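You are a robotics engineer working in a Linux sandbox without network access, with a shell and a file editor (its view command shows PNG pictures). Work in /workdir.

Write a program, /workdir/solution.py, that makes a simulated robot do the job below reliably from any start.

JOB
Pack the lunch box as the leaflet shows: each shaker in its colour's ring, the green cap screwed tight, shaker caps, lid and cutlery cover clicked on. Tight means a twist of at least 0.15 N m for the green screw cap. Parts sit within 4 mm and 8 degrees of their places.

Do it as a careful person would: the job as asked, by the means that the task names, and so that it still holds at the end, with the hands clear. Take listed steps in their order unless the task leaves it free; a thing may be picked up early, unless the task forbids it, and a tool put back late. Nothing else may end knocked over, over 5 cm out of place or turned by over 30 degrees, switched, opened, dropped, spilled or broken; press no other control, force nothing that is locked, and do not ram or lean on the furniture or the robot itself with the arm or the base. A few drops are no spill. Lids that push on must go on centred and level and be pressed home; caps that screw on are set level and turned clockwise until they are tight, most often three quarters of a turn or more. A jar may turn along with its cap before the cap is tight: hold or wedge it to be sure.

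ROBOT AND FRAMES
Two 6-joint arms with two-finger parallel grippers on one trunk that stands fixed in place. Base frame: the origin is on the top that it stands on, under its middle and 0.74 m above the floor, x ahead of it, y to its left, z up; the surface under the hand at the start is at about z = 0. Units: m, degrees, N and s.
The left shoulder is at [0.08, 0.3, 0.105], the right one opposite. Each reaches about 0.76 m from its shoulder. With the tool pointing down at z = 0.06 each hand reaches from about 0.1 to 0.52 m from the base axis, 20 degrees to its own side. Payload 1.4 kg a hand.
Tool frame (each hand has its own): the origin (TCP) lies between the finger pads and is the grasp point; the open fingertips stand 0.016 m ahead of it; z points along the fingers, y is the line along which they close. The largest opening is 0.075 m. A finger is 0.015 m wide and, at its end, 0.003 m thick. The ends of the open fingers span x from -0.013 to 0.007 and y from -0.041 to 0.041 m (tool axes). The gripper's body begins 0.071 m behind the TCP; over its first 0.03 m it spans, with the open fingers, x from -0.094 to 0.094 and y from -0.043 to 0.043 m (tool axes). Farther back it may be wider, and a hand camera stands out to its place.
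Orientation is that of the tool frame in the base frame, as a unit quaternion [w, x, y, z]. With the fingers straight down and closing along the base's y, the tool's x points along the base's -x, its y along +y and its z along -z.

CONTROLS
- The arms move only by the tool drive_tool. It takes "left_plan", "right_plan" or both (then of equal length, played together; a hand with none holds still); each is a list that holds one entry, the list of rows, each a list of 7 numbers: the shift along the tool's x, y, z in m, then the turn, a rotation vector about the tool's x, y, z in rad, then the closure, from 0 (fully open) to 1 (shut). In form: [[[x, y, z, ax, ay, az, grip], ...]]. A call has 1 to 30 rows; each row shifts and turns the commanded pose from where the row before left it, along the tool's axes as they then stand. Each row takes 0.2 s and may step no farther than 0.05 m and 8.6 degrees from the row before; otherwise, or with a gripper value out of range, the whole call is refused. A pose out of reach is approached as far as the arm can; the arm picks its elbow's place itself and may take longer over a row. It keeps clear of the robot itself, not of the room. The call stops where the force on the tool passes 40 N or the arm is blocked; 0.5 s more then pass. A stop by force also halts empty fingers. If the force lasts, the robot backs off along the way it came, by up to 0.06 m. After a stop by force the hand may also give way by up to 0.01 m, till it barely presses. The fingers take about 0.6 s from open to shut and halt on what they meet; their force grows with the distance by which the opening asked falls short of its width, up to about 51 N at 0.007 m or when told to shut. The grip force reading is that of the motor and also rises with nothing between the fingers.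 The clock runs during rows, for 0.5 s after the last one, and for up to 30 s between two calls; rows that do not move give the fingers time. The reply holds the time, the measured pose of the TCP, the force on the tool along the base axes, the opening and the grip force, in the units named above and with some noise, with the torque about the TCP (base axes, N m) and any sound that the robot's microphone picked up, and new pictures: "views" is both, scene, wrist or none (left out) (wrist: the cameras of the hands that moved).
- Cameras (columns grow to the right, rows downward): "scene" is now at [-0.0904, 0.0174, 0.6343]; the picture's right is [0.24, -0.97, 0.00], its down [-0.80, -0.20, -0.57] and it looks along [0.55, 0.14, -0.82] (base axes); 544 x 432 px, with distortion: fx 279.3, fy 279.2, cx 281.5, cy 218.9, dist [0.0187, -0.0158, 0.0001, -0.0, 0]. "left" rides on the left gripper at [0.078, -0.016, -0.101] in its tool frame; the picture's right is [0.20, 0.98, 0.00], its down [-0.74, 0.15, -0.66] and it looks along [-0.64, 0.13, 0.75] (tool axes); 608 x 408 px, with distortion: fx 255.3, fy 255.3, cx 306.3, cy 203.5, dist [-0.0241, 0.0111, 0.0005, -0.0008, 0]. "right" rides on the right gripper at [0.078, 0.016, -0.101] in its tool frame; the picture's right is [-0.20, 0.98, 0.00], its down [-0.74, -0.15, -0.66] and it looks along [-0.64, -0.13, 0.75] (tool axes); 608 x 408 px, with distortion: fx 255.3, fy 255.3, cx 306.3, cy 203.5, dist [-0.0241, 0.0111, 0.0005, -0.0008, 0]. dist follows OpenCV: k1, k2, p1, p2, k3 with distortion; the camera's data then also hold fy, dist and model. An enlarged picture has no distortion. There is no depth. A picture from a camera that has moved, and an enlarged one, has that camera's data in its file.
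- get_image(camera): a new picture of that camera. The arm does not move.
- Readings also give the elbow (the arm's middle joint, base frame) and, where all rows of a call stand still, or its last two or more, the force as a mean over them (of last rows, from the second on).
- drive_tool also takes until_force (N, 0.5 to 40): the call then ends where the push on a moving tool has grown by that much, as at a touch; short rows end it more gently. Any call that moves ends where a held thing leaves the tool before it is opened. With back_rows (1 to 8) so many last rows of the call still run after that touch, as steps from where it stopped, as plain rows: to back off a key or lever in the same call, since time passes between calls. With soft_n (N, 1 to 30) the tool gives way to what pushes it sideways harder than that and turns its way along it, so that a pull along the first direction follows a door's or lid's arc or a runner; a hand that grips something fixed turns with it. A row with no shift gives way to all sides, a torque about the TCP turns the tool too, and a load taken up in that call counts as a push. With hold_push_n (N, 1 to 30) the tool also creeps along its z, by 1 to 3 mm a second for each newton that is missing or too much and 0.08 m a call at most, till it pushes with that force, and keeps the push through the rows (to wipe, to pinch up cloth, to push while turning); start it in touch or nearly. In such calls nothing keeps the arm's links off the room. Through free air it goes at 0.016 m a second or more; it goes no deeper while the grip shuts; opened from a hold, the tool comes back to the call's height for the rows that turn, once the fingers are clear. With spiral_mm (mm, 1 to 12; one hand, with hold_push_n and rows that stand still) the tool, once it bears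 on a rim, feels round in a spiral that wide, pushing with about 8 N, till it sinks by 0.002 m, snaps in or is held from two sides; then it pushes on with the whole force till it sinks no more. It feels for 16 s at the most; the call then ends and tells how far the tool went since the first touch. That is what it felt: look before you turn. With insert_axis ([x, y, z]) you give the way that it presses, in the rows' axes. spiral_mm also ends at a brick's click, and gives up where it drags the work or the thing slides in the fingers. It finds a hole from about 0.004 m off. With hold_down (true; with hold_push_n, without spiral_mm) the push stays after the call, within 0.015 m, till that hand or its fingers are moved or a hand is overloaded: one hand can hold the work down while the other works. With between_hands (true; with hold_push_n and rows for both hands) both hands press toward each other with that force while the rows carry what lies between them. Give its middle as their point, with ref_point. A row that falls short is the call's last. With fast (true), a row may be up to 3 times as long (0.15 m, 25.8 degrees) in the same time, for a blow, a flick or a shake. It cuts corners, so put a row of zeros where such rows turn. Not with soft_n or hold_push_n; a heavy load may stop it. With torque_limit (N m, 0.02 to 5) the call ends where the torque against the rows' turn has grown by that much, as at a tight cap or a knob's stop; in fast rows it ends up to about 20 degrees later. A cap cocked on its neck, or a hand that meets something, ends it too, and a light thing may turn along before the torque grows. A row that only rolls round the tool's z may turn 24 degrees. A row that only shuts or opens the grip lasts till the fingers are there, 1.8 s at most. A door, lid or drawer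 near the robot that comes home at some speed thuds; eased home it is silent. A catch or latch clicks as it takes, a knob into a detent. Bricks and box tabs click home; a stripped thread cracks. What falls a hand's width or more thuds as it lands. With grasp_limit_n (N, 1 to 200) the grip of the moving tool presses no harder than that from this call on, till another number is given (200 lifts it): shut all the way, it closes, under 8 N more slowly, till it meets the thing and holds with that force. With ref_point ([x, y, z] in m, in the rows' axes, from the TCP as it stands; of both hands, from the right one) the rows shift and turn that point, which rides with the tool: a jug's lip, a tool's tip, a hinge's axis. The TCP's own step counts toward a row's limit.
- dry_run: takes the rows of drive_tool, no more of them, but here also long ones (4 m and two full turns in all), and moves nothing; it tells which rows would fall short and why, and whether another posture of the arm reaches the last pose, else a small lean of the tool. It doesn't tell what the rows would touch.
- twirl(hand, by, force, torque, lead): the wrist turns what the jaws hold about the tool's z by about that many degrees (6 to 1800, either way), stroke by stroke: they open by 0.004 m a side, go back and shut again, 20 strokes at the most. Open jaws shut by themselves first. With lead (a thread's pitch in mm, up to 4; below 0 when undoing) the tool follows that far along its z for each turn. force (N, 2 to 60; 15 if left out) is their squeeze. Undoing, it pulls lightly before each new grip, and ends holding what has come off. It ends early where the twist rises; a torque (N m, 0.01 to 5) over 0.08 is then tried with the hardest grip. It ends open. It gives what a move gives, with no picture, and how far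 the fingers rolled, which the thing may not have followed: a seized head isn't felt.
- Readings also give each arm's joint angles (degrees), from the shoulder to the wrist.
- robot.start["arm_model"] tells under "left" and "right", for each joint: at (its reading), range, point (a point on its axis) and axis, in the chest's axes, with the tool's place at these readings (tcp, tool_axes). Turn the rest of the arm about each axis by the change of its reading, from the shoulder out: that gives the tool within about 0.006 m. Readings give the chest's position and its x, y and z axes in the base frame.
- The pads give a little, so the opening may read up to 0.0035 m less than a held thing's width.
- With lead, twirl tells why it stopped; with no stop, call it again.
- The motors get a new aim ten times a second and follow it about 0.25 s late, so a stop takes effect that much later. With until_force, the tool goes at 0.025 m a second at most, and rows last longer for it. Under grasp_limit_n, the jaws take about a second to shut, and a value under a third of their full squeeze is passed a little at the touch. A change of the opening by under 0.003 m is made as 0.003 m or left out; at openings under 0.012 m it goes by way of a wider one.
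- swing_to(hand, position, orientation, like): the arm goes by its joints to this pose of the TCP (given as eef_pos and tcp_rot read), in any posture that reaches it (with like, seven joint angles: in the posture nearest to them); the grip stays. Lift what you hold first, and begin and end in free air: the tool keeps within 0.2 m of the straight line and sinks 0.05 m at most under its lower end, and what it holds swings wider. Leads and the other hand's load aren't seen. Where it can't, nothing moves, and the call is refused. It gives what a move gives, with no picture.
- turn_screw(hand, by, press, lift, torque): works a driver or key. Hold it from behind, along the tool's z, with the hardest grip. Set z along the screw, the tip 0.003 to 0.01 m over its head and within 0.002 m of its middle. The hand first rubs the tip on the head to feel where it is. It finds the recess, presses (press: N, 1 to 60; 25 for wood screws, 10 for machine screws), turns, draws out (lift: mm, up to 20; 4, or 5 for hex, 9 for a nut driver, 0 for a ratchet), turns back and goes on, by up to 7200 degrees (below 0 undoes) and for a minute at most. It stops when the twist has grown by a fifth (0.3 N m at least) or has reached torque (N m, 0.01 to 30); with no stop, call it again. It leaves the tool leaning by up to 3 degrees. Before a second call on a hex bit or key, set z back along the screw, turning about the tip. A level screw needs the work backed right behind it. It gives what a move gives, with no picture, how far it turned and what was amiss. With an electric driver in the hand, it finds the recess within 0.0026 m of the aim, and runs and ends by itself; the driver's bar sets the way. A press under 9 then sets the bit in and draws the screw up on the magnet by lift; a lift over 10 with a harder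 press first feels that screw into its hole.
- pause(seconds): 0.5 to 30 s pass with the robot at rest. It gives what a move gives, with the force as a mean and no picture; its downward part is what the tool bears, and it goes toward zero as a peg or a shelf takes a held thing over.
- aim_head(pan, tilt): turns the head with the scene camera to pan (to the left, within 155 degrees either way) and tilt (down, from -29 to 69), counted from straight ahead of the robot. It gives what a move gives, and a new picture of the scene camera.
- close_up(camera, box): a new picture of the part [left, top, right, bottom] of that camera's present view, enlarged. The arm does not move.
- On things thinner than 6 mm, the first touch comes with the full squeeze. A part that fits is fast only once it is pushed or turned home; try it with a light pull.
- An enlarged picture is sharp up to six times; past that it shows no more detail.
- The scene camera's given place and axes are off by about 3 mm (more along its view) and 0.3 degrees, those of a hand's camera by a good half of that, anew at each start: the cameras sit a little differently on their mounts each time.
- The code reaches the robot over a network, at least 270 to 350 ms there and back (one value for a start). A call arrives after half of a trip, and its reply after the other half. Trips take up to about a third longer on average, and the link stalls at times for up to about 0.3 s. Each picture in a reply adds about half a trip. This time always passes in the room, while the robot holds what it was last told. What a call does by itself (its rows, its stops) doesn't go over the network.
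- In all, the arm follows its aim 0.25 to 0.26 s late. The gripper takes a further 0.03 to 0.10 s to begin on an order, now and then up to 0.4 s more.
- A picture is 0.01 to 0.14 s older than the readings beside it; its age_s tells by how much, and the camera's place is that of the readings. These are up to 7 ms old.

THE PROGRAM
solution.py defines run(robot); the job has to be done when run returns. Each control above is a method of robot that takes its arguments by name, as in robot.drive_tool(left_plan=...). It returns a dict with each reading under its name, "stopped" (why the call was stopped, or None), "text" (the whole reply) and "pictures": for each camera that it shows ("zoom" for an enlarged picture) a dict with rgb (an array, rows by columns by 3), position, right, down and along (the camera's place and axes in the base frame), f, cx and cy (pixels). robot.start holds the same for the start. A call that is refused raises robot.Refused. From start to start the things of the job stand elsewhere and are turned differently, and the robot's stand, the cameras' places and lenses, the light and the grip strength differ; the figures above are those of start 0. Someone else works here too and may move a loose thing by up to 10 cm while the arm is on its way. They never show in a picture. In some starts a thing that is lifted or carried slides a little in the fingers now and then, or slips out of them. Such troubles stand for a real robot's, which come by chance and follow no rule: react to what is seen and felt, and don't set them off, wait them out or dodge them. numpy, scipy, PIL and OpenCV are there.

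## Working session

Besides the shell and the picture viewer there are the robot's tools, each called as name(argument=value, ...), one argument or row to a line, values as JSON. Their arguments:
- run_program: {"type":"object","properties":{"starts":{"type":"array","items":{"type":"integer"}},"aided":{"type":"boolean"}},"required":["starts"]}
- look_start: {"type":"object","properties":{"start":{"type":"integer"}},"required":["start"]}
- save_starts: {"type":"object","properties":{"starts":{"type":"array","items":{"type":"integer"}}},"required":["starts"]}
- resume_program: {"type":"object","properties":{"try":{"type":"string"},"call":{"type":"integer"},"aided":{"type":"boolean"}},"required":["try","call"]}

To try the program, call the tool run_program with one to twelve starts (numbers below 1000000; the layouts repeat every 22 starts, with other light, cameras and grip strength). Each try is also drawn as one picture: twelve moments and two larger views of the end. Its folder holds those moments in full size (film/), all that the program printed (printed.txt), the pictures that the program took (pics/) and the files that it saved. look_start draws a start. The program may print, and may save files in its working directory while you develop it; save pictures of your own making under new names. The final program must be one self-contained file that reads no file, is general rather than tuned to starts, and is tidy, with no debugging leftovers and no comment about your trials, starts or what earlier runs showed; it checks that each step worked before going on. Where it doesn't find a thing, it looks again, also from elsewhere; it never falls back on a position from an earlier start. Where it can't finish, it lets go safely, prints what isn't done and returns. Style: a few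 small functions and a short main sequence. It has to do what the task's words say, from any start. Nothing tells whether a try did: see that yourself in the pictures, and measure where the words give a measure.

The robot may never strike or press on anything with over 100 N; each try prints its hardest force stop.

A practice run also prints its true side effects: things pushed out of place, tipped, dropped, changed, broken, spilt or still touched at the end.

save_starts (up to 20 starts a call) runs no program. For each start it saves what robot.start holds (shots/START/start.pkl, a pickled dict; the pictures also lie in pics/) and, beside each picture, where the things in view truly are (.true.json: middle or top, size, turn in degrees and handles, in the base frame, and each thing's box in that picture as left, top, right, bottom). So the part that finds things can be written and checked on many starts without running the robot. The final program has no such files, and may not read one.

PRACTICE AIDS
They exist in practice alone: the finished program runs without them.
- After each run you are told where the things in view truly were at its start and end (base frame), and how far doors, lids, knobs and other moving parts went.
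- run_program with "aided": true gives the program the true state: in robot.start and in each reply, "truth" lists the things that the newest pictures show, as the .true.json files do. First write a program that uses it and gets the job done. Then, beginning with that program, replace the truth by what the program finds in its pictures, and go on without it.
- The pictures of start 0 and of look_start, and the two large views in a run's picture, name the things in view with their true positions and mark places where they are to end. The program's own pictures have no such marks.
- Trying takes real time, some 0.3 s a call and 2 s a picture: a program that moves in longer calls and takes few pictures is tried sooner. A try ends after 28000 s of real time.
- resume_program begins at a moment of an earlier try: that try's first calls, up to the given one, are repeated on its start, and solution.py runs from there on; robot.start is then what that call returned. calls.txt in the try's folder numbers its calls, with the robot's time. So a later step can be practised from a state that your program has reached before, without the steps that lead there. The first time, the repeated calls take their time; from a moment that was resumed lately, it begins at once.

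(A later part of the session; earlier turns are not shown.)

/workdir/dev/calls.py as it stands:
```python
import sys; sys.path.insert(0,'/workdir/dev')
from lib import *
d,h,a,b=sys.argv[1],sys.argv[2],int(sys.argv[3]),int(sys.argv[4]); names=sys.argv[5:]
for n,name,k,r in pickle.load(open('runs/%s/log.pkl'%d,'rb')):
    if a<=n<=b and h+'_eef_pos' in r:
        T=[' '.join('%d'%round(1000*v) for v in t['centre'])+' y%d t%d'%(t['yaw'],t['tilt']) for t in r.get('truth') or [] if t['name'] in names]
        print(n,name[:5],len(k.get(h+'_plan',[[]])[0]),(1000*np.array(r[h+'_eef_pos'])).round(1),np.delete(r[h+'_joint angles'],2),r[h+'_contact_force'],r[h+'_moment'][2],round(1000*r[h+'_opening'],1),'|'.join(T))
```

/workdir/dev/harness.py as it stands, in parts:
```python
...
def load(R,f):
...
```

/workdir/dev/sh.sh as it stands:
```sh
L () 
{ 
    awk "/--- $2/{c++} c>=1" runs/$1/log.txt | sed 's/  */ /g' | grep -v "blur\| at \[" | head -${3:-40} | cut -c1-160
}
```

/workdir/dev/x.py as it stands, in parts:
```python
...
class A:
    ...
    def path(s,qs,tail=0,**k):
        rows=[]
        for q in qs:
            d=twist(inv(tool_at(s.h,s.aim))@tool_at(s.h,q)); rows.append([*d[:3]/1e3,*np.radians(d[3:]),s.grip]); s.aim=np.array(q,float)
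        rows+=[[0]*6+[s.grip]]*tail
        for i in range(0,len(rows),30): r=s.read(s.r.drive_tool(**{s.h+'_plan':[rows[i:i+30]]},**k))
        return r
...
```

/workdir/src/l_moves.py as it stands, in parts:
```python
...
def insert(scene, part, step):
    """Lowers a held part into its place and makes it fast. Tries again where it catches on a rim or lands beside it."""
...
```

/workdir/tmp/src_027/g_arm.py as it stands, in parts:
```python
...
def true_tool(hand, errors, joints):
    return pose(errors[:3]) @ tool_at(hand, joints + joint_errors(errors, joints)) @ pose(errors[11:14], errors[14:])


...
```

```bash
cd /workdir; python3 tmp/forces.py; cat > tmp/auto.py <<'E'
import sys; sys.path.insert(0,'/workdir/dev')
from lib import *
# successive downward stops in free air: joint errors (read - goal) at each
P=[]
for d in sorted(glob.glob('runs/02[78]_*')):
    ck=pickle.load(open(d+'/ck_calibrated.pkl','rb')); E={a['hand']:a['errors'] for a in ck['arms']}
    L={n:r for n,name,k,r in pickle.load(open(d+'/log.pkl','rb'))}
    prev=None
    for n,h,j0,j1,aim,goal,sense,_,push,rows in pickle.load(open(d+'/lags.pkl','rb')):
        g=true_tool(h,E[h],goal)[:3,3]; p=true_tool(h,E[h],j1)[:3,3]; F=L[n][h+'_contact_force'][2]
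        cur=dict(n=n,h=h,g=g,p=p,e=j1-goal,goal=goal,sense=sense,F=F,push=push,j1=j1,aim=aim,E=E[h])
        if prev and prev['h']==h and n==prev['n']+1 and not push and norm((g-prev['g'])[:2])<.3 and g[2]<prev['g'][2]-1 and F<2.5 and n>ck['n']:
            cur['dz']=prev['g'][2]-g[2]; P.append((prev,cur))
        prev=cur
pickle.dump(P,open('tmp/auto.pkl','wb'))
for lo,hi in ((12,100),(3,12),(1,3)):
    S=[(a,b) for a,b in P if lo<=b['dz']<hi]
    e0=np.array([a['e'] for a,b in S]); e1=np.array([b['e'] for a,b in S])
    m0=np.array([(a['p']-a['g'])[:2] for a,b in S]); m1=np.array([(b['p']-b['g'])[:2] for a,b in S])
    print('dz',lo,hi,len(S),'sd e0',e0.std(0),'sd e1',e1.std(0),'mean e1*s',(e1*np.array([b['sense'] for a,b in S])).mean(0),'corr',np.array([np.corrcoef(e0[:,k],e1[:,k])[0,1] for k in range(6)]))
    print('   xy',np.percentile(norm(m0,axis=1),[50,90,99]),np.percentile(norm(m1,axis=1),[50,90,99]),'change',np.percentile(norm(m1-m0,axis=1),[50,90,99]))
E
python3 tmp/auto.py
```

```text
('black cap', 'held') 9 F [-0.1  1.1  1.6  1.8] dz [-0.3  0.3  1.2] xy [0.5 0.9 0.9]
('cover', 'held') 13 F [0.6 1.3 3.8 4.9] dz [-1.4  0.1  2.6] xy [0.7 1.6 4.4]
('fork', 'held') 9 F [0.7 1.4 2.  2.2] dz [-0.5  0.5  1.2] xy [0.9 1.1 1.1]
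('frittata', 'held') 26 F [-0.5  0.7  1.4  1.8] dz [-2.3 -0.1  2.7] xy [0.7 1.3 1.5]
('green cap', 'held') 8 F [-0.1  0.6  1.4  1.6] dz [-0.3  0.   1. ] xy [0.6 1.  1.2]
('ice pack', 'held') 12 F [-0.7 -0.2  0.5  0.6] dz [-2.  -0.3  0.2] xy [0.9 1.3 1.6]
('lid', 'held') 8 F [-2.   0.   0.6  1.5] dz [-1.2 -0.4  0.2] xy [0.7 1.1 1.2]
('pepper shaker', 'held') 11 F [0.  1.2 1.5 4.2] dz [-2.5  0.   1.6] xy [0.6 1.2 1.2]
('pot', 'held') 13 F [-0.3  1.4  5.8  6.6] dz [-1.3  0.5  3.9] xy [1.3 1.9 2.9]
('salt shaker', 'held') 10 F [0.5 1.1 2.4 6.5] dz [-0.3  0.4  4.7] xy [0.8 1.3 1.3]
('spoon', 'held') 9 F [0.6 1.2 1.6 1.7] dz [0.  0.6 2.3] xy [0.7 1.5 1.8]
('tomato', 'held') 31 F [0.1 1.2 1.7 2. ] dz [-1.   0.1  3. ] xy [0.8 1.3 2. ]
('white cap', 'held') 8 F [-0.1  0.7  2.3  3.1] dz [-0.1  0.4  0.9] xy [0.6 1.  1.2]
('black cap', 'open') 9 F [0.5 1.3 1.7 2. ] dz [-1.9  0.4  1.7] xy [0.8 1.3 1.5]
('cover', 'open') 10 F [0.6 1.  2.  2.1] dz [-3.4 -1.4  3.6] xy [0.8 1.5 2.2]
('fork', 'open') 7 F [0.7 1.3 1.8 1.9] dz [-1.6 -0.4  1. ] xy [0.7 1.3 1.7]
('frittata', 'open') 24 F [-0.3  1.2  1.9  7.2] dz [-2.4  0.6  6.2] xy [1.3 2.3 7. ]
('green cap', 'open') 7 F [0.7 1.2 1.7 1.8] dz [-2.5  0.1  1.6] xy [1.3 1.4 1.5]
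('ice pack', 'open') 12 F [0.5 1.2 1.6 1.7] dz [-0.6  0.1  1.5] xy [0.7 1.2 1.4]
('lid', 'open') 9 F [0.5 1.  1.7 2. ] dz [-2.7  0.2  1.3] xy [0.4 1.4 1.6]
('long divider', 'open') 14 F [0.6 1.  1.2 1.6] dz [-3.8 -0.2  1.4] xy [0.7 1.1 1.5]
('pepper shaker', 'open') 11 F [0.6 1.3 1.9 2.3] dz [-1.2 -0.   3.7] xy [0.9 1.7 1.8]
('pot', 'open') 10 F [0.6 1.4 1.8 2.1] dz [-1.4 -0.1  1.6] xy [1.  1.2 1.5]
('salt shaker', 'open') 10 F [-0.1  1.4  1.6  2.1] dz [-1.1 -0.1  0.7] xy [1.  1.3 1.4]
('short divider', 'open') 11 F [0.5 1.5 1.7 2.3] dz [-1.3  0.6  1.3] xy [0.7 1.3 1.6]
('spoon', 'open') 9 F [0.1 1.2 1.6 1.7] dz [-1.   0.6  2.7] xy [0.4 1.2 1.6]
('tomato', 'open') 23 F [0.4 1.3 1.7 2. ] dz [-8.2  0.2  1.6] xy [0.7 1.6 2.5]
('white cap', 'open') 7 F [0.7 1.2 1.6 1.8] dz [-2.4 -0.   1.7] xy [1.  1.8 1.8]
dz 12 100 302 sd e0 [0.11 0.18 0.21 0.21 0.16 0.18] sd e1 [0.1  0.17 0.3  0.29 0.15 0.16] mean e1*s [ 0.12  0.   -0.05 -0.03  0.1   0.13] corr [ 0.21  0.21 -0.04  0.    0.54  0.44]
   xy [0.47 0.76 1.34] [0.7  1.33 1.98] change [0.8  1.52 2.04]
dz 3 12 458 sd e0 [0.12 0.19 0.31 0.24 0.16 0.17] sd e1 [0.12 0.2  0.28 0.25 0.16 0.18] mean e1*s [ 0.15 -0.03 -0.07 -0.04  0.12  0.15] corr [0.85 0.68 0.64 0.67 0.88 0.89]
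   xy [0.81 1.58 2.61] [0.82 1.62 2.56] change [0.53 1.12 1.99]
dz 1 3 182 sd e0 [0.11 0.26 0.44 0.35 0.17 0.19] sd e1 [0.11 0.25 0.42 0.36 0.15 0.2 ] mean e1*s [ 0.13  0.01 -0.08 -0.07  0.11  0.13] corr [0.86 0.87 0.83 0.84 0.79 0.55]
   xy [0.93 1.73 2.54] [0.93 1.75 2.67] change [0.36 0.92 1.45]
```

```bash
cd /workdir; grep -n "cover" runs/028_start67/log.txt | head -5; L () { awk "/--- $2/{c++} c>=1" runs/$1/log.txt | sed 's/  */ /g' | head -${3:-40} | cut -c1-160; }; L 028_start67 cover 70; sed -n 455,460p runs/028_start66/calls.txt
cat > solution.py <<'E'
import numpy as np
def run(robot):
    def show(r):
        print([l for l in r['text'].split('\n') if not l.startswith(('right_','left_j','left_elb','left_tcp','chest','head'))])
        print([(t['name'],t['centre'],t['yaw'],t['tilt']) for t in r.get('truth') or [] if t['name'] in ('dressing pot','lunch box')])
    show(robot.start)
    r=robot.drive_tool(left_plan=[[[0,0,0,0,0,0,1.0]]*3],hold_push_n=8,spiral_mm=5,grasp_limit_n=15,views='wrist')
    show(r)
    r=robot.pause(seconds=1); show(r)
E
```

```text
330:--- cover # 613
334:plan cover 9.9 ('left', 45.0) None 9.1 0.0
338:  blur cover 1.94
340:  locate cover 0.9 271 [ 0.2 -1.4  0.5 -0.  -0.  -0.1]
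341:  locate cover 0.97 368 [-1.8  1.1 -2.8  0.   0.   0.2]
--- cover # 613
 locate lid 0.95 1102 [-0.5 -0.8 0.5 0.1 -0. 0.2]
 verify spoon 0.92 211 [ 0.8 1. 0.5 0.7 -0.3 -1.1] [0.8 1. ]
 verify fork 1.0 125 [ 0.3 -0.5 -0.1 -0.8 0.6 -0.4] [ 0.3 -0.5]
plan cover 9.9 ('left', 45.0) None 9.1 0.0
 blur lid 1.88
 side view 0.71 [ 60. -0. 15. -0. -45. 0.]
 locate lid 0.95 603 [-0.8 -0.5 0.1 0. 0.1 0.1]
 blur cover 1.94
 side view 0.96 [ 96. -115. 15. 16. -43. 38.]
 locate cover 0.9 271 [ 0.2 -1.4 0.5 -0. -0. -0.1]
 locate cover 0.97 368 [-1.8 1.1 -2.8 0. 0. 0.2]
 locate cover 0.97 384 [ 0. -0. -0.2 0. 0. -0. ]
 grasp cover [-0.5 -0.6 -0.5 -0.2 -0.1 0.1] opening 11.2 12 50.2
 blur lid 2.7
 side view 1.12 [46. 39. 15. 0. -0. 40.]
 in hand cover 0.83 417 [0.3 0. 0.7 0.1 0.1 0.1]
 locate lid 0.79 300 [-0.7 -0.2 0.9 0.1 -0.1 -0.3]
 at [-0.9 0.2 -0.3 0.1 0.1 -0.4]
 press 5 [-0.2 0.5 3. 0.1 0.3 0.3]
 press 12 [-0.7 0.4 1.9 0. 0.6 0.2]
 press 18 [-0.9 -1.5 -1.2 -0.6 0.5 0.2]
 press 24 [-1.3 -1.5 -2.6 -0.9 0.6 0.4]
 press 30 [-1.5 -1.6 -3.3 -0.8 0.7 0.2]
#662 STOP stopped in row 1 (left hand): the force on the tool passed its limit at 41 N (the readings are from after the stop); the commanded pose is now the mea
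 caught [ 1.2 -0.3 4.3 0. -0.1 0.3]
 blur lid 2.7
 side view 1.13 [46. 39. 15. 0. -0. 40.]
 in hand cover 0.86 421 [-0.5 0.1 -0.1 -0.1 2.6 -0. ]
 locate lid 0.83 296 [-0.3 -0.3 0.9 0.1 -0.2 -0.2]
 at [-1.5 -1.1 -0.4 0.2 -0. -0.3]
 press 5 [ 0.9 -0.1 2.5 0. 0. 0.2]
 press 12 [ 0.1 -0.3 1.6 -0.1 0.3 0.2]
 press 18 [ 0.1 -2. -1.5 -0.7 0.2 0.2]
 press 24 [-0.3 -2.2 -2.6 -0.9 0.3 0.2]
 press 30 [-1. -2.1 -3.3 -0.9 0.4 0.3]
 press 35 [-1.1 -2.3 -4.1 -0.9 0.6 0.2]
#685 STOP stopped in row 1 (left hand): the force on the tool passed its limit at 42 N (the readings are from after the stop); the commanded pose is now the mea
 caught [ 2. -0.9 4.2 -0.2 -0.4 0.5]
 blur lid 2.72
 side view 1.03 [46. 39. 15. 0. -0. 40.]
 in hand cover 0.89 427 [-0.5 -0. 0.1 -0.1 2.9 0. ]
 locate lid 0.83 310 [ 0.2 -0.3 0.6 0.1 -0. -0.1]
 at [-1.3 -0.7 0. 0. 0.1 0. ]
 press 5 [0.4 0.9 2.2 0.2 0.3 0.3]
 press 12 [-1.4 0.9 1.3 0.2 0.6 0.3]
 press 18 [-0.8 -0.4 -1.4 -0.4 0.5 0.1]
 press 24 [-0.9 -1.2 -3.1 -0.7 0.5 0.1]
 press 30 [-1.6 -1.1 -3.9 -0.7 0.6 0.3]
 press 35 [-1.9 -1.1 -4.4 -0.7 0.8 0.3]
#704 STOP stopped in row 1 (left hand): the force on the tool passed its limit at 43 N (the readings are from after the stop); the commanded pose is now the mea
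 caught [ 1.1 -0.1 4. 0. -0.3 0.5]
 blur lid 2.67
 side view 1.1 [46. 39. 15. 0. -0. 40.]
 in hand cover 0.84 430 [-0.3 0.1 -0.3 -0. 2.7 -0. ]
 locate lid 0.83 339 [ 0.4 -0.1 0.6 0. 0.1 0.1]
 at [-0.1 -0.7 0.6 0.1 0.1 0.1]
 press 5 [-0.7 0. 0.6 0. 0.1 0.2]
 press 12 [-1.7 0.5 -0.8 0.1 0.4 0.3]
 press 18 [-2. 0.5 -1.8 0.1 0.5 0.3]
#720 heard: snap
 press 24 [-2.4 -1. -5.5 -0.5 0.5 0.1]
 down [-2.4 -1. -5.5 -0.5 0.5 0.1] [-4.4 -1. -5.5]
 TRUE [ 0. 0. 66. -179.] tilt 0 top 87
== checkpoint cover call 723 t 1703.9 cpu 93
The lunch box is packed.
455 1124.0 s drive_tool
456 1128.5 s drive_tool
457 1130.0 s drive_tool
458 1132.2 s drive_tool
459 1133.9 s drive_tool
460 1135.7 s drive_tool
```

resume_program(
  try="028_start66",
  call=456,
  aided=true,
)

```text
start 66: the program ran to its end; ended at 1142 s after 2 calls; force stops 0; side effects: lb pot is still touched; picture: runs/029_start66/film.png
truly, at the start (base frame, m): lunch box middle [0.305, 0.249, 0.021], turned -97.0 degrees; long divider middle [0.486, 0.246, 0.024], turned -85.0 degrees; short divider middle [0.442, 0.242, 0.024], turned -85.0 degrees; ice pack middle [0.428, -0.124, 0.018], turned -92.0 degrees; frittata square middle [0.173, 0.139, 0.015], turned 85.0 degrees; frittata square middle [0.542, -0.154, 0.015], turned -13.0 degrees; orange tomato middle [0.558, -0.073, 0.012], turned -99.0 degrees; orange tomato middle [0.595, -0.019, 0.012], turned -143.0 degrees; orange tomato middle [0.414, 0.068, 0.018], turned 116.0 degrees; dressing pot middle [0.128, -0.135, 0.022], turned -170.0 degrees; salt shaker middle [0.121, 0.18, 0.022], turned -119.0 degrees; pepper shaker middle [0.278, 0.008, 0.022], turned 177.0 degrees; travel fork middle [0.421, 0.471, 0.016], turned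 -118.0 degrees; travel spoon middle [0.468, 0.446, 0.016], turned -118.0 degrees; green screw cap middle [0.248, -0.052, 0.008], turned 171.0 degrees; white shaker cap middle [0.099, 0.098, 0.006], turned -153.0 degrees
truly, at the end (base frame, m): lunch box middle [0.305, 0.25, 0.021], turned -97.0 degrees; long divider middle [0.305, 0.249, 0.022], turned -97.0 degrees; short divider middle [0.305, 0.25, 0.022], turned -7.0 degrees; ice pack middle [0.347, 0.301, 0.022], turned 83.0 degrees; frittata square middle [0.272, 0.284, 0.019], turned -96.0 degrees; frittata square middle [0.279, 0.336, 0.019], turned 173.0 degrees; orange tomato middle [0.266, 0.232, 0.016], turned -31.0 degrees; orange tomato middle [0.258, 0.166, 0.016], turned 59.0 degrees; orange tomato middle [0.262, 0.199, 0.016], turned -26.0 degrees; dressing pot middle [0.337, 0.216, 0.026], turned 63.0 degrees; salt shaker middle [0.332, 0.179, 0.026], turned 159.0 degrees; pepper shaker middle [0.328, 0.151, 0.026], turned -55.0 degrees; travel fork middle [0.421, 0.471, 0.016], turned -118.0 degrees; travel spoon middle [0.468, 0.446, 0.016], turned -118.0 degrees; green screw cap middle [0.248, -0.052, 0.008], turned 171.0 degrees; white shaker cap middle [0.099, 0.098, 0.006], turned -153.0 degrees
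['time: 1128.5', 'left_eef_pos: [0.3343, 0.2269, 0.0462]', 'left_contact_force: [0.0, 0.7, 5.9]', 'left_mean force: [0.06, -0.44, 4.74]', 'left_moment: [-0.08, 0.15, -0.04]', 'left_opening: 0.0391', 'left_grasp_force: 14.1', "left joints allow a turn about the tool's z of: [40.0, -200.0]"]
[('lunch box', [0.305, 0.25, 0.021], -97.0, 0), ('dressing pot', [0.333, 0.217, 0.036], 63.0, 1)]
['time: 1139.9', 'left_eef_pos: [0.3374, 0.226, 0.0358]', 'left_contact_force: [-0.2, -0.7, 1.6]', 'left_mean force: [-0.08, -0.12, 7.77]', 'left_moment: [-0.07, 0.03, 0.02]', 'left_opening: 0.0393', 'left_grasp_force: 13.8', "left joints allow a turn about the tool's z of: [40.0, -200.0]", 'the left tool went since the first touch: [0.0032, -0.0012, -0.0104]', 'stopped in row 3 (left hand): it sank and bears again, or is held from two sides; the commanded pose is now the measured one']
[('lunch box', [0.305, 0.25, 0.021], -97.0, 0), ('dressing pot', [0.337, 0.216, 0.026], 63.0, 0)]
['time: 1142.0', 'left_eef_pos: [0.3374, 0.2262, 0.0359]', 'left_contact_force: [-0.5, 0.1, 0.2]', 'left_mean force: [0.12, -0.01, 0.2]', 'left_moment: [-0.02, -0.03, 0.02]', 'left_opening: 0.0393', 'left_grasp_force: 13.4']
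[('lunch box', [0.305, 0.25, 0.021], -97.0, 0), ('dressing pot', [0.337, 0.216, 0.026], 63.0, 0)]
```

```bash
cd /workdir; python3 dev/calls.py 028_start67 left 652 663 'lunch box' | cut -c1-200
cat > solution.py <<'E'
import numpy as np
from scipy.spatial.transform import Rotation
def run(robot):
    def show(r):
        print([l for l in r['text'].split('\n') if not l.startswith(('right_','left_j','left_elb','left_tcp','chest','head','left j','left_mom'))])
        print([(t['name'],t['centre'],t['yaw'],t['tilt']) for t in r.get('truth') or [] if t['name'] in ('cutlery cover','lunch box')])
    show(robot.start)
    q=robot.start['left_tcp_rot']; R=Rotation.from_quat(np.roll(q,-1)); ax=R.inv().apply([0,0,-1])
    r=robot.drive_tool(left_plan=[[[0,0,0,0,0,0,1.0]]*3],hold_push_n=25,spiral_mm=4,insert_axis=list(ax),views='wrist')
    show(r)
    r=robot.pause(seconds=1); show(r)
E
```

```text
652 drive 11 [300.  275.4 101.8] [ -14.7   -2.8  116.9   75.7   45.9 -101.2] [0.1, 0.8, 4.0] 0.01 11.2 303 267 21 y-87 t0
653 drive 3 [300.  275.4 101.7] [ -14.7   -2.8  116.9   75.7   45.9 -101.2] [0.0, 1.5, 4.1] 0.04 11.2 303 267 21 y-87 t0
654 drive 7 [300.5 276.  100.9] [ -14.8   -2.8  117.    75.4   45.9 -101.3] [0.5, 2.3, 10.4] -0.15 11.2 303 267 21 y-87 t0
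655 drive 4 [300.1 274.8  98.9] [ -14.6   -2.9  117.6   74.7   45.8 -101.2] [0.7, 1.3, 10.0] -0.07 11.2 303 267 21 y-87 t0
656 drive 4 [300.1 274.8  98.8] [ -14.7   -2.9  117.7   74.6   45.8 -101.2] [1.2, 2.8, 12.7] -0.16 11.2 303 267 21 y-87 t0
657 drive 1 [300.2 275.9  98. ] [ -14.8   -2.9  117.8   74.5   45.9 -101.2] [2.0, 3.7, 16.8] -0.23 11.2 303 267 21 y-87 t0
658 drive 1 [300.1 276.3  96.9] [ -14.7   -2.9  118.    74.2   46.2 -101.2] [1.0, 3.3, 22.3] -0.15 11.2 303 267 21 y-87 t0
659 drive 1 [298.4 276.4  93.8] [ -14.8   -2.6  118.4   74.1   46.3 -101.1] [1.3, 1.7, 24.6] -0.13 11.2 303 267 21 y-87 t0
660 drive 1 [298.5 276.8  92.4] [ -14.8   -2.3  118.5   74.    46.4 -101.1] [1.1, 1.1, 29.3] -0.19 11.2 303 267 21 y-87 t0
661 drive 1 [298.4 276.9  91.7] [ -14.7   -2.2  118.6   73.8   46.6 -101.1] [0.2, 2.2, 35.9] -0.15 11.2 303 267 21 y-87 t0
662 drive 1 [300.1 276.2  97.7] [ -14.8   -2.9  117.9   74.4   46.  -101.2] [0.8, -0.2, 6.1] -0.14 11.2 303 267 21 y-87 t0
663 swing 0 [299.5 274.7  99.2] [ -14.8   -3.   117.8   74.8   45.5 -101.2] [-0.7, 0.9, 1.1] -0.12 11.2 303 267 21 y-87 t0
```

resume_program(
  try="028_start67",
  call=657,
  aided=true,
)

```text
start 67: the program ran to its end; ended at 1597 s after 2 calls; force stops 0; side effects: lb cover is still touched; picture: runs/030_start67/film.png
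truly, at the start (base frame, m): lunch box middle [0.306, 0.266, 0.021], turned -87.0 degrees; long divider middle [0.487, 0.261, 0.024], turned -100.0 degrees; short divider middle [0.443, 0.268, 0.024], turned -100.0 degrees; ice pack middle [0.302, -0.003, 0.018], turned -110.0 degrees; frittata square middle [0.251, 0.101, 0.015], turned 41.0 degrees; frittata square middle [0.355, -0.144, 0.015], turned -114.0 degrees; orange tomato middle [0.418, 0.142, 0.012], turned -32.0 degrees; orange tomato middle [0.484, 0.101, 0.018], turned -19.0 degrees; orange tomato middle [0.375, -0.027, 0.018], turned -167.0 degrees; dressing pot middle [0.086, 0.125, 0.022], turned 34.0 degrees; salt shaker middle [0.285, -0.127, 0.022], turned 106.0 degrees; pepper shaker middle [0.183, 0.112, 0.022], turned -82.0 degrees; travel fork middle [0.411, 0.468, 0.016], turned -91.0 degrees; travel spoon middle [0.464, 0.467, 0.016], turned -91.0 degrees; green screw cap middle [0.135, -0.139, 0.008], turned 99.0 degrees; white shaker cap middle [0.539, -0.104, 0.006], turned -162.0 degrees
truly, at the end (base frame, m): lunch box middle [0.303, 0.267, 0.021], turned -87.0 degrees; lunch box lid middle [0.303, 0.267, 0.054], turned -86.0 degrees; cutlery cover middle [0.303, 0.267, 0.077], turned 94.0 degrees; divider holder middle [0.465, 0.264, 0.009], turned -100.0 degrees; cutlery rest middle [0.438, 0.47, 0.006], turned -91.0 degrees; frittata plate middle [0.395, -0.009, 0.003], turned -87.0 degrees; leaflet middle [0.63, 0.259, 0.133], turned -89.0 degrees; tomato dish middle [0.483, 0.023, 0.005], turned -86.0 degrees; frittata wedge middle [0.272, -0.38, 0.025], turned 0.0 degrees; serving platter middle [0.365, -0.59, 0.008], turned -90.0 degrees; frittata wedge middle [0.272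, -0.3, 0.025], turned 0.0 degrees; frittata wedge middle [0.404, -0.38, 0.025], turned 180.0 degrees
['time: 1585.6', 'left_eef_pos: [0.3003, 0.2759, 0.0979]', 'left_contact_force: [1.2, 2.6, 16.4]', 'left_opening: 0.0112', 'left_grasp_force: 50.5']
[('lunch box', [0.303, 0.267, 0.021], -87.0, 0)]
['time: 1594.5', 'left_eef_pos: [0.2981, 0.28, 0.0942]', 'left_contact_force: [1.2, 1.8, 3.8]', 'left_mean force: [0.24, 0.82, 9.82]', 'left_opening: 0.0112', 'left_grasp_force: 51.4', 'the left tool went since the first touch: [-0.001, 0.0046, -0.0045]', 'heard: snap', 'stopped in row 3 (left hand): it sank and bears again, or is held from two sides; the commanded pose is now the measured one']
[('lunch box', [0.303, 0.267, 0.021], -87.0, 0)]
['time: 1596.5', 'left_eef_pos: [0.298, 0.28, 0.0944]', 'left_contact_force: [-0.2, 1.0, 2.3]', 'left_mean force: [0.46, 0.43, 1.71]', 'left_opening: 0.0112', 'left_grasp_force: 51.2']
[('lunch box', [0.303, 0.267, 0.021], -87.0, 0)]
```

```bash
cd /workdir; for d in runs/02[0-8]*; do [ -f $d/log.txt ] && awk -v d=$(basename $d) '/^---/{n=$2" "$3} /slipped|left the tool|thud/{print d,n,$0}' $d/log.txt; done | sed 's/  */ /g' | cut -c1-150 | uniq | head -70
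```

```text
020_start3 green cap #531 STOP stopped in row 7 (left hand): the held thing left the tool; the commanded pose is now the measured one
020_start3 green cap #531 stopped in row 7 (left hand): the held thing left the tool; the commanded pose is now the measured one
020_start3 green cap TROUBLE the left arm was stopped: stopped in row 7 (left hand): the held thing left the tool; the commanded pose is now the measu
021_start35 frittata 1 #164 STOP stopped in row 5 (left hand): the held thing left the tool; the commanded pose is now the measured one
021_start35 frittata 1 TROUBLE the left arm was stopped: stopped in row 5 (left hand): the held thing left the tool; the commanded pose is now the mea
024_start24 cover # #624 STOP stopped in row 10 (left hand): the held thing left the tool; the commanded pose is now the measured one
024_start24 cover # TROUBLE the left arm was stopped: stopped in row 10 (left hand): the held thing left the tool; the commanded pose is now the measu
024_start33 tomato 2 #251 STOP stopped in row 2 (right hand): the held thing left the tool; the commanded pose is now the measured one
024_start33 tomato 2 TROUBLE the right arm was stopped: stopped in row 2 (right hand): the held thing left the tool; the commanded pose is now the mea
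024_start48 lid # #573 STOP stopped in row 5 (left hand): the held thing left the tool; the commanded pose is now the measured one
024_start48 lid # TROUBLE the left arm was stopped: stopped in row 5 (left hand): the held thing left the tool; the commanded pose is now the measured
025_start15 frittata 2 #191 STOP stopped in row 3 (right hand): the held thing left the tool; the commanded pose is now the measured one
025_start15 frittata 2 TROUBLE the right arm was stopped: stopped in row 3 (right hand): the held thing left the tool; the commanded pose is now the m
025_start15 tomato 3 #328 STOP stopped in row 3 (left hand): the held thing left the tool; the commanded pose is now the measured one
025_start15 tomato 3 TROUBLE the left arm was stopped: stopped in row 3 (left hand): the held thing left the tool; the commanded pose is now the measu
025_start15 tomato 3 #339 STOP stopped in row 3 (left hand): the held thing left the tool; the commanded pose is now the measured one
025_start15 tomato 3 TROUBLE the left arm was stopped: stopped in row 3 (left hand): the held thing left the tool; the commanded pose is now the measu
025_start17 tomato 3 #275 STOP stopped in row 3 (left hand): the held thing left the tool; the commanded pose is now the measured one
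025_start17 tomato 3 TROUBLE the left arm was stopped: stopped in row 3 (left hand): the held thing left the tool; the commanded pose is now the measu
025_start17 tomato 3 #283 STOP stopped in row 3 (left hand): the held thing left the tool; the commanded pose is now the measured one
025_start17 tomato 3 TROUBLE the left arm was stopped: stopped in row 3 (left hand): the held thing left the tool; the commanded pose is now the measu
025_start19 frittata 1 #150 STOP stopped in row 3 (right hand): the held thing left the tool; the commanded pose is now the measured one
025_start19 frittata 1 TROUBLE the right arm was stopped: stopped in row 3 (right hand): the held thing left the tool; the commanded pose is now the m
025_start51 frittata 2 #179 STOP stopped in row 5 (left hand): the held thing left the tool; the commanded pose is now the measured one
025_start51 frittata 2 TROUBLE the left arm was stopped: stopped in row 5 (left hand): the held thing left the tool; the commanded pose is now the mea
025_start51 frittata 2 #198 STOP stopped in row 4 (left hand): the held thing left the tool; the commanded pose is now the measured one
025_start51 frittata 2 TROUBLE the left arm was stopped: stopped in row 4 (left hand): the held thing left the tool; the commanded pose is now the mea
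025_start51 frittata 2 #219 STOP stopped in row 4 (left hand): the held thing left the tool; the commanded pose is now the measured one
025_start51 frittata 2 TROUBLE the left arm was stopped: stopped in row 4 (left hand): the held thing left the tool; the commanded pose is now the mea
025_start52 frittata 1 #758 STOP stopped in row 3 (right hand): the held thing left the tool; the commanded pose is now the measured one
025_start52 frittata 1 TROUBLE the right arm was stopped: stopped in row 3 (right hand): the held thing left the tool; the commanded pose is now the m
025_start52 frittata 1 #860 STOP stopped in row 5 (left hand): the held thing left the tool; the commanded pose is now the measured one
025_start52 frittata 1 TROUBLE the left arm was stopped: stopped in row 5 (left hand): the held thing left the tool; the commanded pose is now the mea
025_start52 tomato 2 #1015 STOP stopped in row 3 (right hand): the held thing left the tool; the commanded pose is now the measured one
025_start52 tomato 2 TROUBLE the right arm was stopped: stopped in row 3 (right hand): the held thing left the tool; the commanded pose is now the mea
025_start79 frittata 1 #355 STOP stopped in row 3 (left hand): the held thing left the tool; the commanded pose is now the measured one
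025_start79 frittata 1 TROUBLE the left arm was stopped: stopped in row 3 (left hand): the held thing left the tool; the commanded pose is now the mea
025_start79 tomato 2 #500 STOP stopped in row 3 (left hand): the held thing left the tool; the commanded pose is now the measured one
025_start79 tomato 2 TROUBLE the left arm was stopped: stopped in row 3 (left hand): the held thing left the tool; the commanded pose is now the measu
025_start79 tomato 2 #508 STOP stopped in row 2 (left hand): the held thing left the tool; the commanded pose is now the measured one
025_start79 tomato 2 TROUBLE the left arm was stopped: stopped in row 2 (left hand): the held thing left the tool; the commanded pose is now the measu
025_start79 tomato 2 #516 STOP stopped in row 3 (left hand): the held thing left the tool; the commanded pose is now the measured one
025_start79 tomato 2 TROUBLE the left arm was stopped: stopped in row 3 (left hand): the held thing left the tool; the commanded pose is now the measu
027_start101 ice pack Trouble: the ice pack has slipped out
027_start36 cover # Trouble: the cover has slipped in the fingers
027_start39 frittata 1 #180 STOP stopped in row 3 (left hand): the held thing left the tool; the commanded pose is now the measured one
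027_start40 frittata 2 #203 STOP stopped in row 3 (right hand): the held thing left the tool; the commanded pose is now the measured one
027_start40 frittata 2 #206 STOP stopped in row 5 (right hand): the held thing left the tool; the commanded pose is now the measured one
027_start55 frittata 1 #182 STOP stopped in row 3 (right hand): the held thing left the tool; the commanded pose is now the measured one
027_start55 frittata 1 #192 STOP stopped in row 1 (right hand): the held thing left the tool; the commanded pose is now the measured one
027_start55 frittata 1 #196 STOP stopped in row 1 (right hand): the held thing left the tool; the commanded pose is now the measured one
027_start74 frittata 2 #181 STOP stopped in row 3 (right hand): the held thing left the tool; the commanded pose is now the measured one
028_start66 frittata 1 #157 STOP stopped in row 3 (right hand): the held thing left the tool; the commanded pose is now the measured one
028_start70 frittata 2 #182 STOP stopped in row 9 (right hand): the held thing left the tool; the commanded pose is now the measured one
028_start70 frittata 2 Trouble: the right arm was stopped: stopped in row 9 (right hand): the held thing left the tool; the commanded pose is now the 
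028_start70 tomato 3 #325 STOP stopped in row 3 (right hand): the held thing left the tool; the commanded pose is now the measured one
028_start71 lid # #624 STOP stopped in row 6 (left hand): the held thing left the tool; the commanded pose is now the measured one
028_start71 lid # Trouble: the left arm was stopped: stopped in row 6 (left hand): the held thing left the tool; the commanded pose is now the measure
028_start76 frittata 1 #155 STOP stopped in row 3 (right hand): the held thing left the tool; the commanded pose is now the measured one
028_start76 frittata 1 Trouble: the frittata 1 has slipped out
028_start76 frittata 1 #245 STOP stopped in row 3 (left hand): the held thing left the tool; the commanded pose is now the measured one
```

```bash
cd /workdir; source dev/sh.sh; L 028_start76 "frittata 1" 60; echo; L 028_start71 "short divider" 30; echo;  L 028_start81 "cover" 24
```

```text
--- frittata 1 # 144
plan frittata 1 12.7 ('right', 35.0) None 2.6 3.8
 locate frittata 1 0.89 138 [-0.5 -0.9 -3.4 -0.2 -1.1 2.1]
 locate frittata 1 0.95 445 [ 0.4 -0.1 0.1 0.5 0.2 0.7]
#155 STOP stopped in row 3 (right hand): the held thing left the tool; the commanded pose is now the measured one
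 clasp 0.7 42.5 2.3
 grasp frittata 1 [-0. 2.4 0.1 -0.3 -0.1 -0.4] opening 42.5 43 2.3
 in hand frittata 1 0.95 324 [-0.8 0.1 1.1 -0.1 -0.4 0. ]
 locate box 0.8 706 [-0.9 0.1 0.5 -0.1 -0. -0. ]
 down [ 3.1 -0. 1.9 -0.3 -0.6 -0.1] [-3.1 0. 1.9]
 astray 0.84 0.7 [-5.4 -0.2 1.5] [ 1. -0. -0.2 -0. 0.2 0.1]
 caught [ 3.3 0.8 1.9 -0.3 -0.6 -0.2]
 in hand frittata 1 0.96 325 [ 0. -0. -0.1 -0.1 0. -0. ]
 locate box 0.77 716 [ 1.4 -0.1 0.2 -0.1 0. -0.1]
 down [ 0.5 0.6 0.3 0.2 0.1 -0.2] [ 3.8 -0.5 0.3]
 astray 0.79 0.66 [ 1.7 -0.8 1.2] [ 0.3 0.3 -1.2 -0.1 0.1 0.2]
 locate box 0.84 803 [-0.1 -0.2 -0.1 -0. -0. -0. ]
 verify frittata 1 0.87 134 [-3.5 0.8 1.7 -0.6 -1.1 -0.4] [ 3.5 -0.8]
 verify frittata 1 0.88 400 [-4. 1. 2.1 -0.5 -0.5 -0.2] [ 4. -1.]

Trouble: the frittata 1 does not sit right
--- frittata 1 # 192
plan frittata 1 9.9 ('left', 0.0) None 6.1 3.8
 locate frittata 1 0.91 90 [ 2.7 -0. -0.9 0.7 0.1 0.1]
 locate frittata 1 0.84 304 [ 0. -0.4 0.7 -0.2 0.1 0.1]
 clasp 0.7 47.6 6.4
 grasp frittata 1 [ 1.5 7.5 -8.1 -2.6 1.2 0.1] opening 47.6 43 6.4

Trouble: the frittata 1 has slipped out
--- frittata 1 # 207
 rings 0.76 0.25
plan frittata 1 8.4 ('left', 0.0) None 4.6 3.8
 locate frittata 1 0.92 90 [-4.3 1.7 1.1 0. 0.3 0.2]
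 locate frittata 1 0.85 333 [ 0.1 0. 0.6 -0.2 -0.3 0.1]
#245 STOP stopped in row 3 (left hand): the held thing left the tool; the commanded pose is now the measured one
 clasp 0.7 42.5 3.3
 grasp frittata 1 [ 1.9 0.9 2.7 -0.4 1.3 0.1] opening 42.5 43 3.3
 in hand frittata 1 0.99 287 [-0.7 0.1 1.9 0.5 -1.2 -0.3]
 locate box 0.81 324 [-1.2 0.8 -0.7 -0. 0.2 0. ]
 down [ 0.1 -1.6 0.5 -0.3 0. 0.1] [ 0.1 -1.6 0.5]
 astray 0.96 0.9 [-0. -2.3 0.3] [-0.2 0.7 0.2 -0.1 0. 0. ]
 caught [-0.4 -1.5 1. -0.2 0.1 0.1]
 in hand frittata 1 0.98 288 [ 0.1 -0. 0.1 -0.1 -0.2 -0.1]
 locate box 0.79 330 [-0.2 -0. 0.2 -0. -0. 0. ]
 down [ 0.5 -0.6 0.2 -0.1 0.1 -0. ] [0.5 1.2 0.2]
 astray 0.94 0.91 [0.4 0.2 0.1] [ 0.2 0.5 0.2 -0.1 0. -0.1]
 locate box 0.81 364 [ 0.3 -0.1 0.1 -0. -0.1 -0. ]
 verify frittata 1 0.98 79 [ 0.1 0.2 0.7 -0.1 -0.2 0.1] [0.1 0.2]
 TRUE [-81.7 -36.6 4. -0. ] tilt 0 top 34
== checkpoint frittata 1 call 272 t 655.8 cpu 53
--- frittata 2 # 272
plan frittata 2 4.5 ('left', 12.0) None 0.7 4.4
 locate frittata 2 0.96 115 [ 0.1 1.1 -1. -0.5 0.3 -1. ]
 locate frittata 2 0.94 400 [-0.8 0.2 1.1 0.6 0.7 -0.2]
 clasp 0.7 42.2 4.4
 grasp frittata 2 [ 1. -1.3 2.6 -0.2 -0.1 -0.2] opening 42.2 43 4.4
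 in hand frittata 2 0.99 292 [-0.3 0.2 1.9 0.2 -1.2 0.1]
 locate box 0.93 393 [-0.1 0. -0.1 -0. -0.2 -0.1]
 down [-0.1 -1. 0.5 0.1 0.3 -0. ] [-0.1 -1. 0.5]
 astray 0.89 0.94 [-0.2 -1.3 0. ] [-0. 0.4 0.1 -0.1 0.1 0.1]

--- short divider # 130
plan short divider 7.9 ('left', 0.0) None 2.3 4.6
 locate short divider 0.94 214 [-0.4 -0.6 -0.5 -0.1 0. 0.5]
 grasp short divider [-0.3 -0. 0.3 -0.4 0.1 0. ] opening 2.0 3 57.0
 along short divider 0.99 196 -0.01 -1.07 [ 0.1 -1.3 0.3 -0.3 -0.1 -0.1]
 locate box 0.84 720 [-1. -0.5 0.3 -0.1 -0. 0.3]
 along short divider 0.99 228 -0.06 0.06 [-0.1 0.1 -0. -0. 0. 0.1]
 down [-0.6 -0.1 2.2 0.1 0.4 0. ] [-0.6 -0.1 2.2]
#154 STOP stopped in row 1 (left hand): the force on the tool passed its limit at 40 N (the readings are from after the stop); the commanded pose is now the mea

Trouble: the left arm was stopped: stopped in row 1 (left hand): the force on the tool passed its limit at 40 N (the readings are from after the stop); the comm
--- short divider # 155
plan short divider 6.0 ('right', 35.0) None 3.8 5.4
 side view 0.88 [ 0. -0. 15. -0. 0. -80.]
 locate box 0.8 1000 [-1.2 -3.7 -0.9 -0.1 0.1 -0.3]
 grasp short divider [ 0.5 -0.6 2.2 0.2 0. -0. ] opening 2.0 3 57.3
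 along short divider 0.81 36 1.46 2.16 [ 1.6 1.2 0.6 -0. -0.2 -0.8]
 locate box 0.72 662 [-0.6 2.4 1.3 -0.3 0.1 -0.2]
 along short divider 0.9 241 -5.39 -0.42 [-5.4 0.2 0. -0.4 -0. 0.7]
 down [-0.4 0.9 -0.6 -0. 0.2 -0.1] [ 0.4 -0.9 -0.6]
 side view 0.88 [ -0. 0. 15. 0. -0. -80.]
 locate box 0.79 988 [ 1.9 -1.9 -1.2 0. -0.1 0.3]
 verify short divider 0.9 217 [ 0.5 -0.4 0.3 -1. -0.1 -0.4] [-0.5 0.4]
 TRUE [ 0.7 -0.7 4. 89. ] tilt 0 top 40
== checkpoint short divider call 190 t 500.5 cpu 51
--- frittata 1 # 190
plan frittata 1 9.4 ('left', -12.0) None 0.0 4.3
 locate frittata 1 0.98 122 [ 0.9 -0.2 1.6 0.1 1.3 -0.7]
 locate frittata 1 0.99 445 [ 0. -0.3 0.3 -0.1 -0.2 0.3]
 clasp 0.7 41.8 4.1

--- cover # 665
 locate lid 0.9 1074 [ 0.7 -2.3 0.3 0.2 -0.1 0.1]
 verify spoon 0.94 199 [ 0. -1.5 1. 0.8 -0.7 -0.9] [ 0. -1.5]
 verify fork 1.0 121 [-1.4 -0.9 -0.1 -0.8 0.1 -0.6] [-1.4 -0.9]
plan cover 14.8 ('left', 35.0) [180. 520. 150.] 6.8 0.0
 wide cover 0.02 0.02 [-0.1 0.4 1.4 0. -0. 0.9]
 lost cover 0.02 420

Trouble: the cover is not where it was
--- cover # 679
 rings 0.06 0.09
 locate lid 0.89 1074 [ 0.7 -2.3 0.2 0.2 -0.1 0.1]
 verify spoon 0.94 199 [ 0. -1.5 1. 0.9 -0.7 -0.9] [ 0. -1.5]
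 verify fork 1.0 121 [-1.3 -0.9 -0.1 -0.8 0.2 -0.6] [-1.3 -0.9]
plan cover 2.6 ('left', 24.0) None 2.6 0.0
 locate lid 0.93 861 [ 0.1 -0.7 -0.1 -0.2 0. 0.1]
 locate cover 0.98 510 [-0.7 0.1 -0.7 0.6 0.4 -0.2]
 locate cover 0.97 510 [-0. -0.2 0.3 -0. 0. 0. ]
 grasp cover [ 1.5 -1.3 0.3 -0.1 0.2 -0.2] opening 48.8 50 46.1
 side view 0.76 [-45. 54. 15. -0. -0. 40.]
 in hand cover 0.93 486 [ 0.6 0.1 0.2 -0.2 -1.2 0.3]
 locate lid 0.85 603 [-0.1 -0. 0.3 0.1 -0.1 -0.2]
 press 5 [-0.8 -0.4 1.4 -0. 0.2 0.2]
#731 heard: snap
```

```bash
cd /workdir; python3 dev/calls.py 028_start71 left 143 157 'lunch box' 'short divider' | cut -c1-200; python3 - <<'E'
import pickle,numpy as np
np.set_printoptions(precision=4,suppress=True,linewidth=170)
for n,name,k,r in pickle.load(open('/workdir/runs/028_start71/log.pkl','rb')):
    if 151<=n<=155: print(n,name,{a:np.array(b) for a,b in k.items()}); print(r['text'][-400:] if n==154 else '')
E
```

```text
143 drive 13 [227.2 192.6  90.2] [ 34.5 -16.4 125.6  60.   90.   -8. ] [0.5, -1.3, 0.7] 0.02 2.0 245 174 21 y-135 t0|246 172 75 y-45 t11
144 drive 3 [227.5 193.1  90.1] [ 34.5 -16.4 125.6  60.   90.2  -8. ] [0.7, -0.6, 0.3] 0.0 2.0 245 174 21 y-135 t0|247 172 75 y-45 t11
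145 drive 8 [223.8 197.4  76.9] [ 34.2 -18.  129.8  56.8  90.2  -8.2] [1.2, -2.3, 1.1] 0.03 2.0 245 174 21 y-135 t0|243 177 62 y-45 t11
146 drive 7 [225.3 194.   66.6] [ 35.5  -8.6 125.4  60.   91.5  -7.3] [-0.5, 0.9, -0.2] -0.05 2.0 245 174 21 y-135 t0|245 175 49 y-45 t4
147 drive 10 [226.9 192.2  44.6] [ 35.9  -4.7 127.6  55.8  91.8  -6.8] [-0.2, -1.1, 0.8] -0.04 2.0 245 174 21 y-135 t0|245 175 26 y-45 t1
148 drive 3 [227.3 190.9  42.4] [ 36.2  -3.8 127.4  55.7  92.   -6.8] [-1.9, 2.5, -1.5] -0.04 2.0 245 174 21 y-135 t0|245 174 23 y-45 t1
149 drive 5 [227.2 191.4  41.7] [ 36.3  -3.7 127.4  55.6  92.2  -6.5] [-1.1, 0.0, 3.4] -0.02 2.0 245 174 21 y-135 t0|245 174 23 y-45 t1
150 drive 4 [227.3 191.7  41.5] [ 36.2  -3.7 127.5  55.6  92.2  -6.5] [0.7, -1.3, 6.9] 0.01 2.0 245 174 21 y-135 t0|245 174 23 y-45 t1
151 drive 4 [227.3 191.8  41.5] [ 36.2  -3.6 127.5  55.6  92.2  -6.5] [0.9, -0.9, 8.5] -0.05 2.0 245 174 21 y-135 t0|245 175 23 y-45 t1
152 drive 1 [227.1 191.8  41.2] [ 36.2  -3.6 127.5  55.6  92.2  -6.5] [2.1, -2.0, 14.0] 0.01 2.0 245 174 21 y-135 t0|245 175 22 y-45 t1
153 drive 3 [227.  192.3  41.9] [ 36.1  -3.7 127.4  55.7  92.2  -6.5] [-1.0, 0.1, 1.7] 0.0 2.0 245 174 21 y-135 t0|245 175 22 y-45 t0
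154 drive 3 [226.7 192.5  42.4] [ 36.1  -3.7 127.4  55.9  92.2  -6.5] [0.4, -0.4, -0.3] -0.02 8.2 245 174 21 y-135 t0|245 174 22 y-45 t0
155 swing 0 [226.6 192.5  42.4] [ 36.1  -3.7 127.4  55.9  92.2  -6.5] [-0.8, -0.6, -0.2] -0.03 8.2 245 174 21 y-135 t0|245 174 22 y-45 t0
156 swing 0 [226.6 192.5  42.4] [ 36.1  -3.7 127.4  55.9  92.2  -6.5] [-0.1, -0.3, 0.3] 0.02 8.2 245 174 21 y-135 t0|245 174 22 y-45 t0
157 drive 29 [131.  560.1 338. ] [-75.1 -15.6  74.6  75.2  89.5   0.1] [0.0, -0.4, -2.3] 0.01 8.2 245 174 21 y-135 t0|245 174 22 y-45 t0
151 drive_tool {'left_plan': array([[[-0.    , -0.    ,  0.001 ,  0.    ,  0.0001,  0.0001,  1.    ],
        [ 0.    , -0.0001,  0.0009,  0.    ,  0.    , -0.    ,  1.    ],
        [ 0.    ,  0.    ,  0.    ,  0.    ,  0.    , -0.    ,  1.    ],
        [ 0.    ,  0.    ,  0.    ,  0.    ,  0.    , -0.    ,  1.    ]]]), 'grasp_limit_n': array(50)}

152 drive_tool {'left_plan': array([[[ 0.0001, -0.0012,  0.0052,  0.0058,  0.0027, -0.0007,  1.    ]]]), 'grasp_limit_n': array(50)}

153 drive_tool {'left_plan': array([[[-0.0022,  0.0016, -0.0147,  0.0013, -0.0116,  0.0013,  1.    ],
        [ 0.    ,  0.    ,  0.    ,  0.    ,  0.    ,  0.    ,  1.    ],
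        [ 0.    ,  0.    ,  0.    ,  0.    ,  0.    ,  0.    ,  1.    ]]]), 'grasp_limit_n': array(50)}

154 drive_tool {'left_plan': array([[[0.    , 0.    , 0.    , 0.    , 0.    , 0.    , 0.8933],
        [0.    , 0.    , 0.    , 0.    , 0.    , 0.    , 0.8933],
        [0.    , 0.    , 0.    , 0.    , 0.    , 0.    , 0.8933]]]), 'grasp_limit_n': array(50)}
0.3588]
left joints allow a turn about the tool's z of: [120.0, -130.0]
chest position: [0.0001, -0.0, 0.1051]
chest axes: [[1.0, 0.0, 0.0], [0.0, 1.0, 0.0], [0.0, 0.0, 1.0]]
head pan, tilt: [16.4, 55.1]
stops so far: 1, the hardest at 40 N
stopped in row 1 (left hand): the force on the tool passed its limit at 40 N (the readings are from after the stop); the commanded pose is now the measured one
155 swing_to {'hand': array('left', dtype='<U4'), 'position': array([0.2267, 0.1925, 0.0424]), 'orientation': array([0.009 , 0.3629, 0.9316, 0.017 ])}
```

```bash
cd /workdir; cat > tmp/clicks.py <<'E'
import glob,re,collections,numpy as np,pickle,sys
np.set_printoptions(precision=1,suppress=True,linewidth=170)
out=collections.defaultdict(list)
for d in sorted(glob.glob('runs/%s*'%(sys.argv[1] if len(sys.argv)>1 else '02[578]_'))):
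    seq=[];name=''
    for l in open(d+'/log.txt'):
        if l.startswith('---'): name=l[4:l.index('#')].strip(); seq=[]
        m=re.match(r'\s+press (\d+) \[(.*)\]',l)
        if m: seq.append((int(m[1]),float(m[2].split()[2])))
        if re.match(r'\s+(down|caught)',l) and seq: out[name,l.split()[0]].append(seq); seq=[]
for k,v in sorted(out.items()):
    print(k,len(v),'z5',np.sort([s[0][1] for s in v]),'\n    last',np.sort([s[-1][0] for s in v]))
F=[]
for a,b in pickle.load(open('tmp/auto.pkl','rb')): pass
for d in sorted(glob.glob('runs/028_start7*')):
    for n,name,k,r in pickle.load(open(d+'/log.pkl','rb')):
        for h in('left','right'):
            if name=='drive_tool' and h+'_plan' in k and h+'_mean force' in r and r[h+'_eef_pos'][2]>0.1 and r[h+'_eef_pos'][2]<0.2: F.append((r[h+'_mean force'][2],r[h+'_contact_force'][2]))
F=np.array(F); print(len(F),np.percentile(F,[0,1,10,50,90,99,100],axis=0).T,(F[:,0]-F[:,1]).std())
E
python3 tmp/clicks.py
```

```text
('black cap', 'down') 16 z5 [-0.5 -0.4 -0.3 -0.2 -0.2 -0.1 -0.1 -0.1 -0.1  0.1  0.2  0.2  0.3  0.4  0.5  0.7] 
    last [12 12 12 12 12 18 18 18 24 24 24 24 24 24 30 35]
('cover', 'caught') 9 z5 [2.2 2.5 3.  4.  4.3 4.4 4.5 5.4 5.4] 
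    last [12 12 30 30 30 30 35 35 41]
('cover', 'down') 15 z5 [0.2 0.2 0.6 1.  1.1 1.3 1.4 1.5 1.7 1.8 2.1 2.1 2.2 2.3 2.4] 
    last [ 5  5  5 12 12 12 12 12 18 18 18 18 18 18 24]
('lid', 'down') 15 z5 [-0.3 -0.1 -0.  -0.   0.1  0.1  0.1  0.2  0.2  0.3  0.5  0.5  0.5  0.7  1.2] 
    last [12 18 18 18 24 24 24 24 24 24 24 30 30 30 30]
('white cap', 'caught') 6 z5 [-0.5  1.8  2.3  4.9  8.4  9.2] 
    last [ 5  5 35 35 41 41]
('white cap', 'down') 15 z5 [-0.6 -0.2 -0.2 -0.   0.1  0.1  0.2  0.3  0.4  0.4  0.5  0.6  0.6  0.6  1. ] 
    last [18 18 18 18 18 18 18 18 18 24 24 24 24 24 24]
178 [[-2.6 -2.6 -1.7  1.   1.4  1.9  2.8]
 [-3.  -2.7 -1.4  1.   1.9  2.6  3.9]] 0.7645234208991875
```

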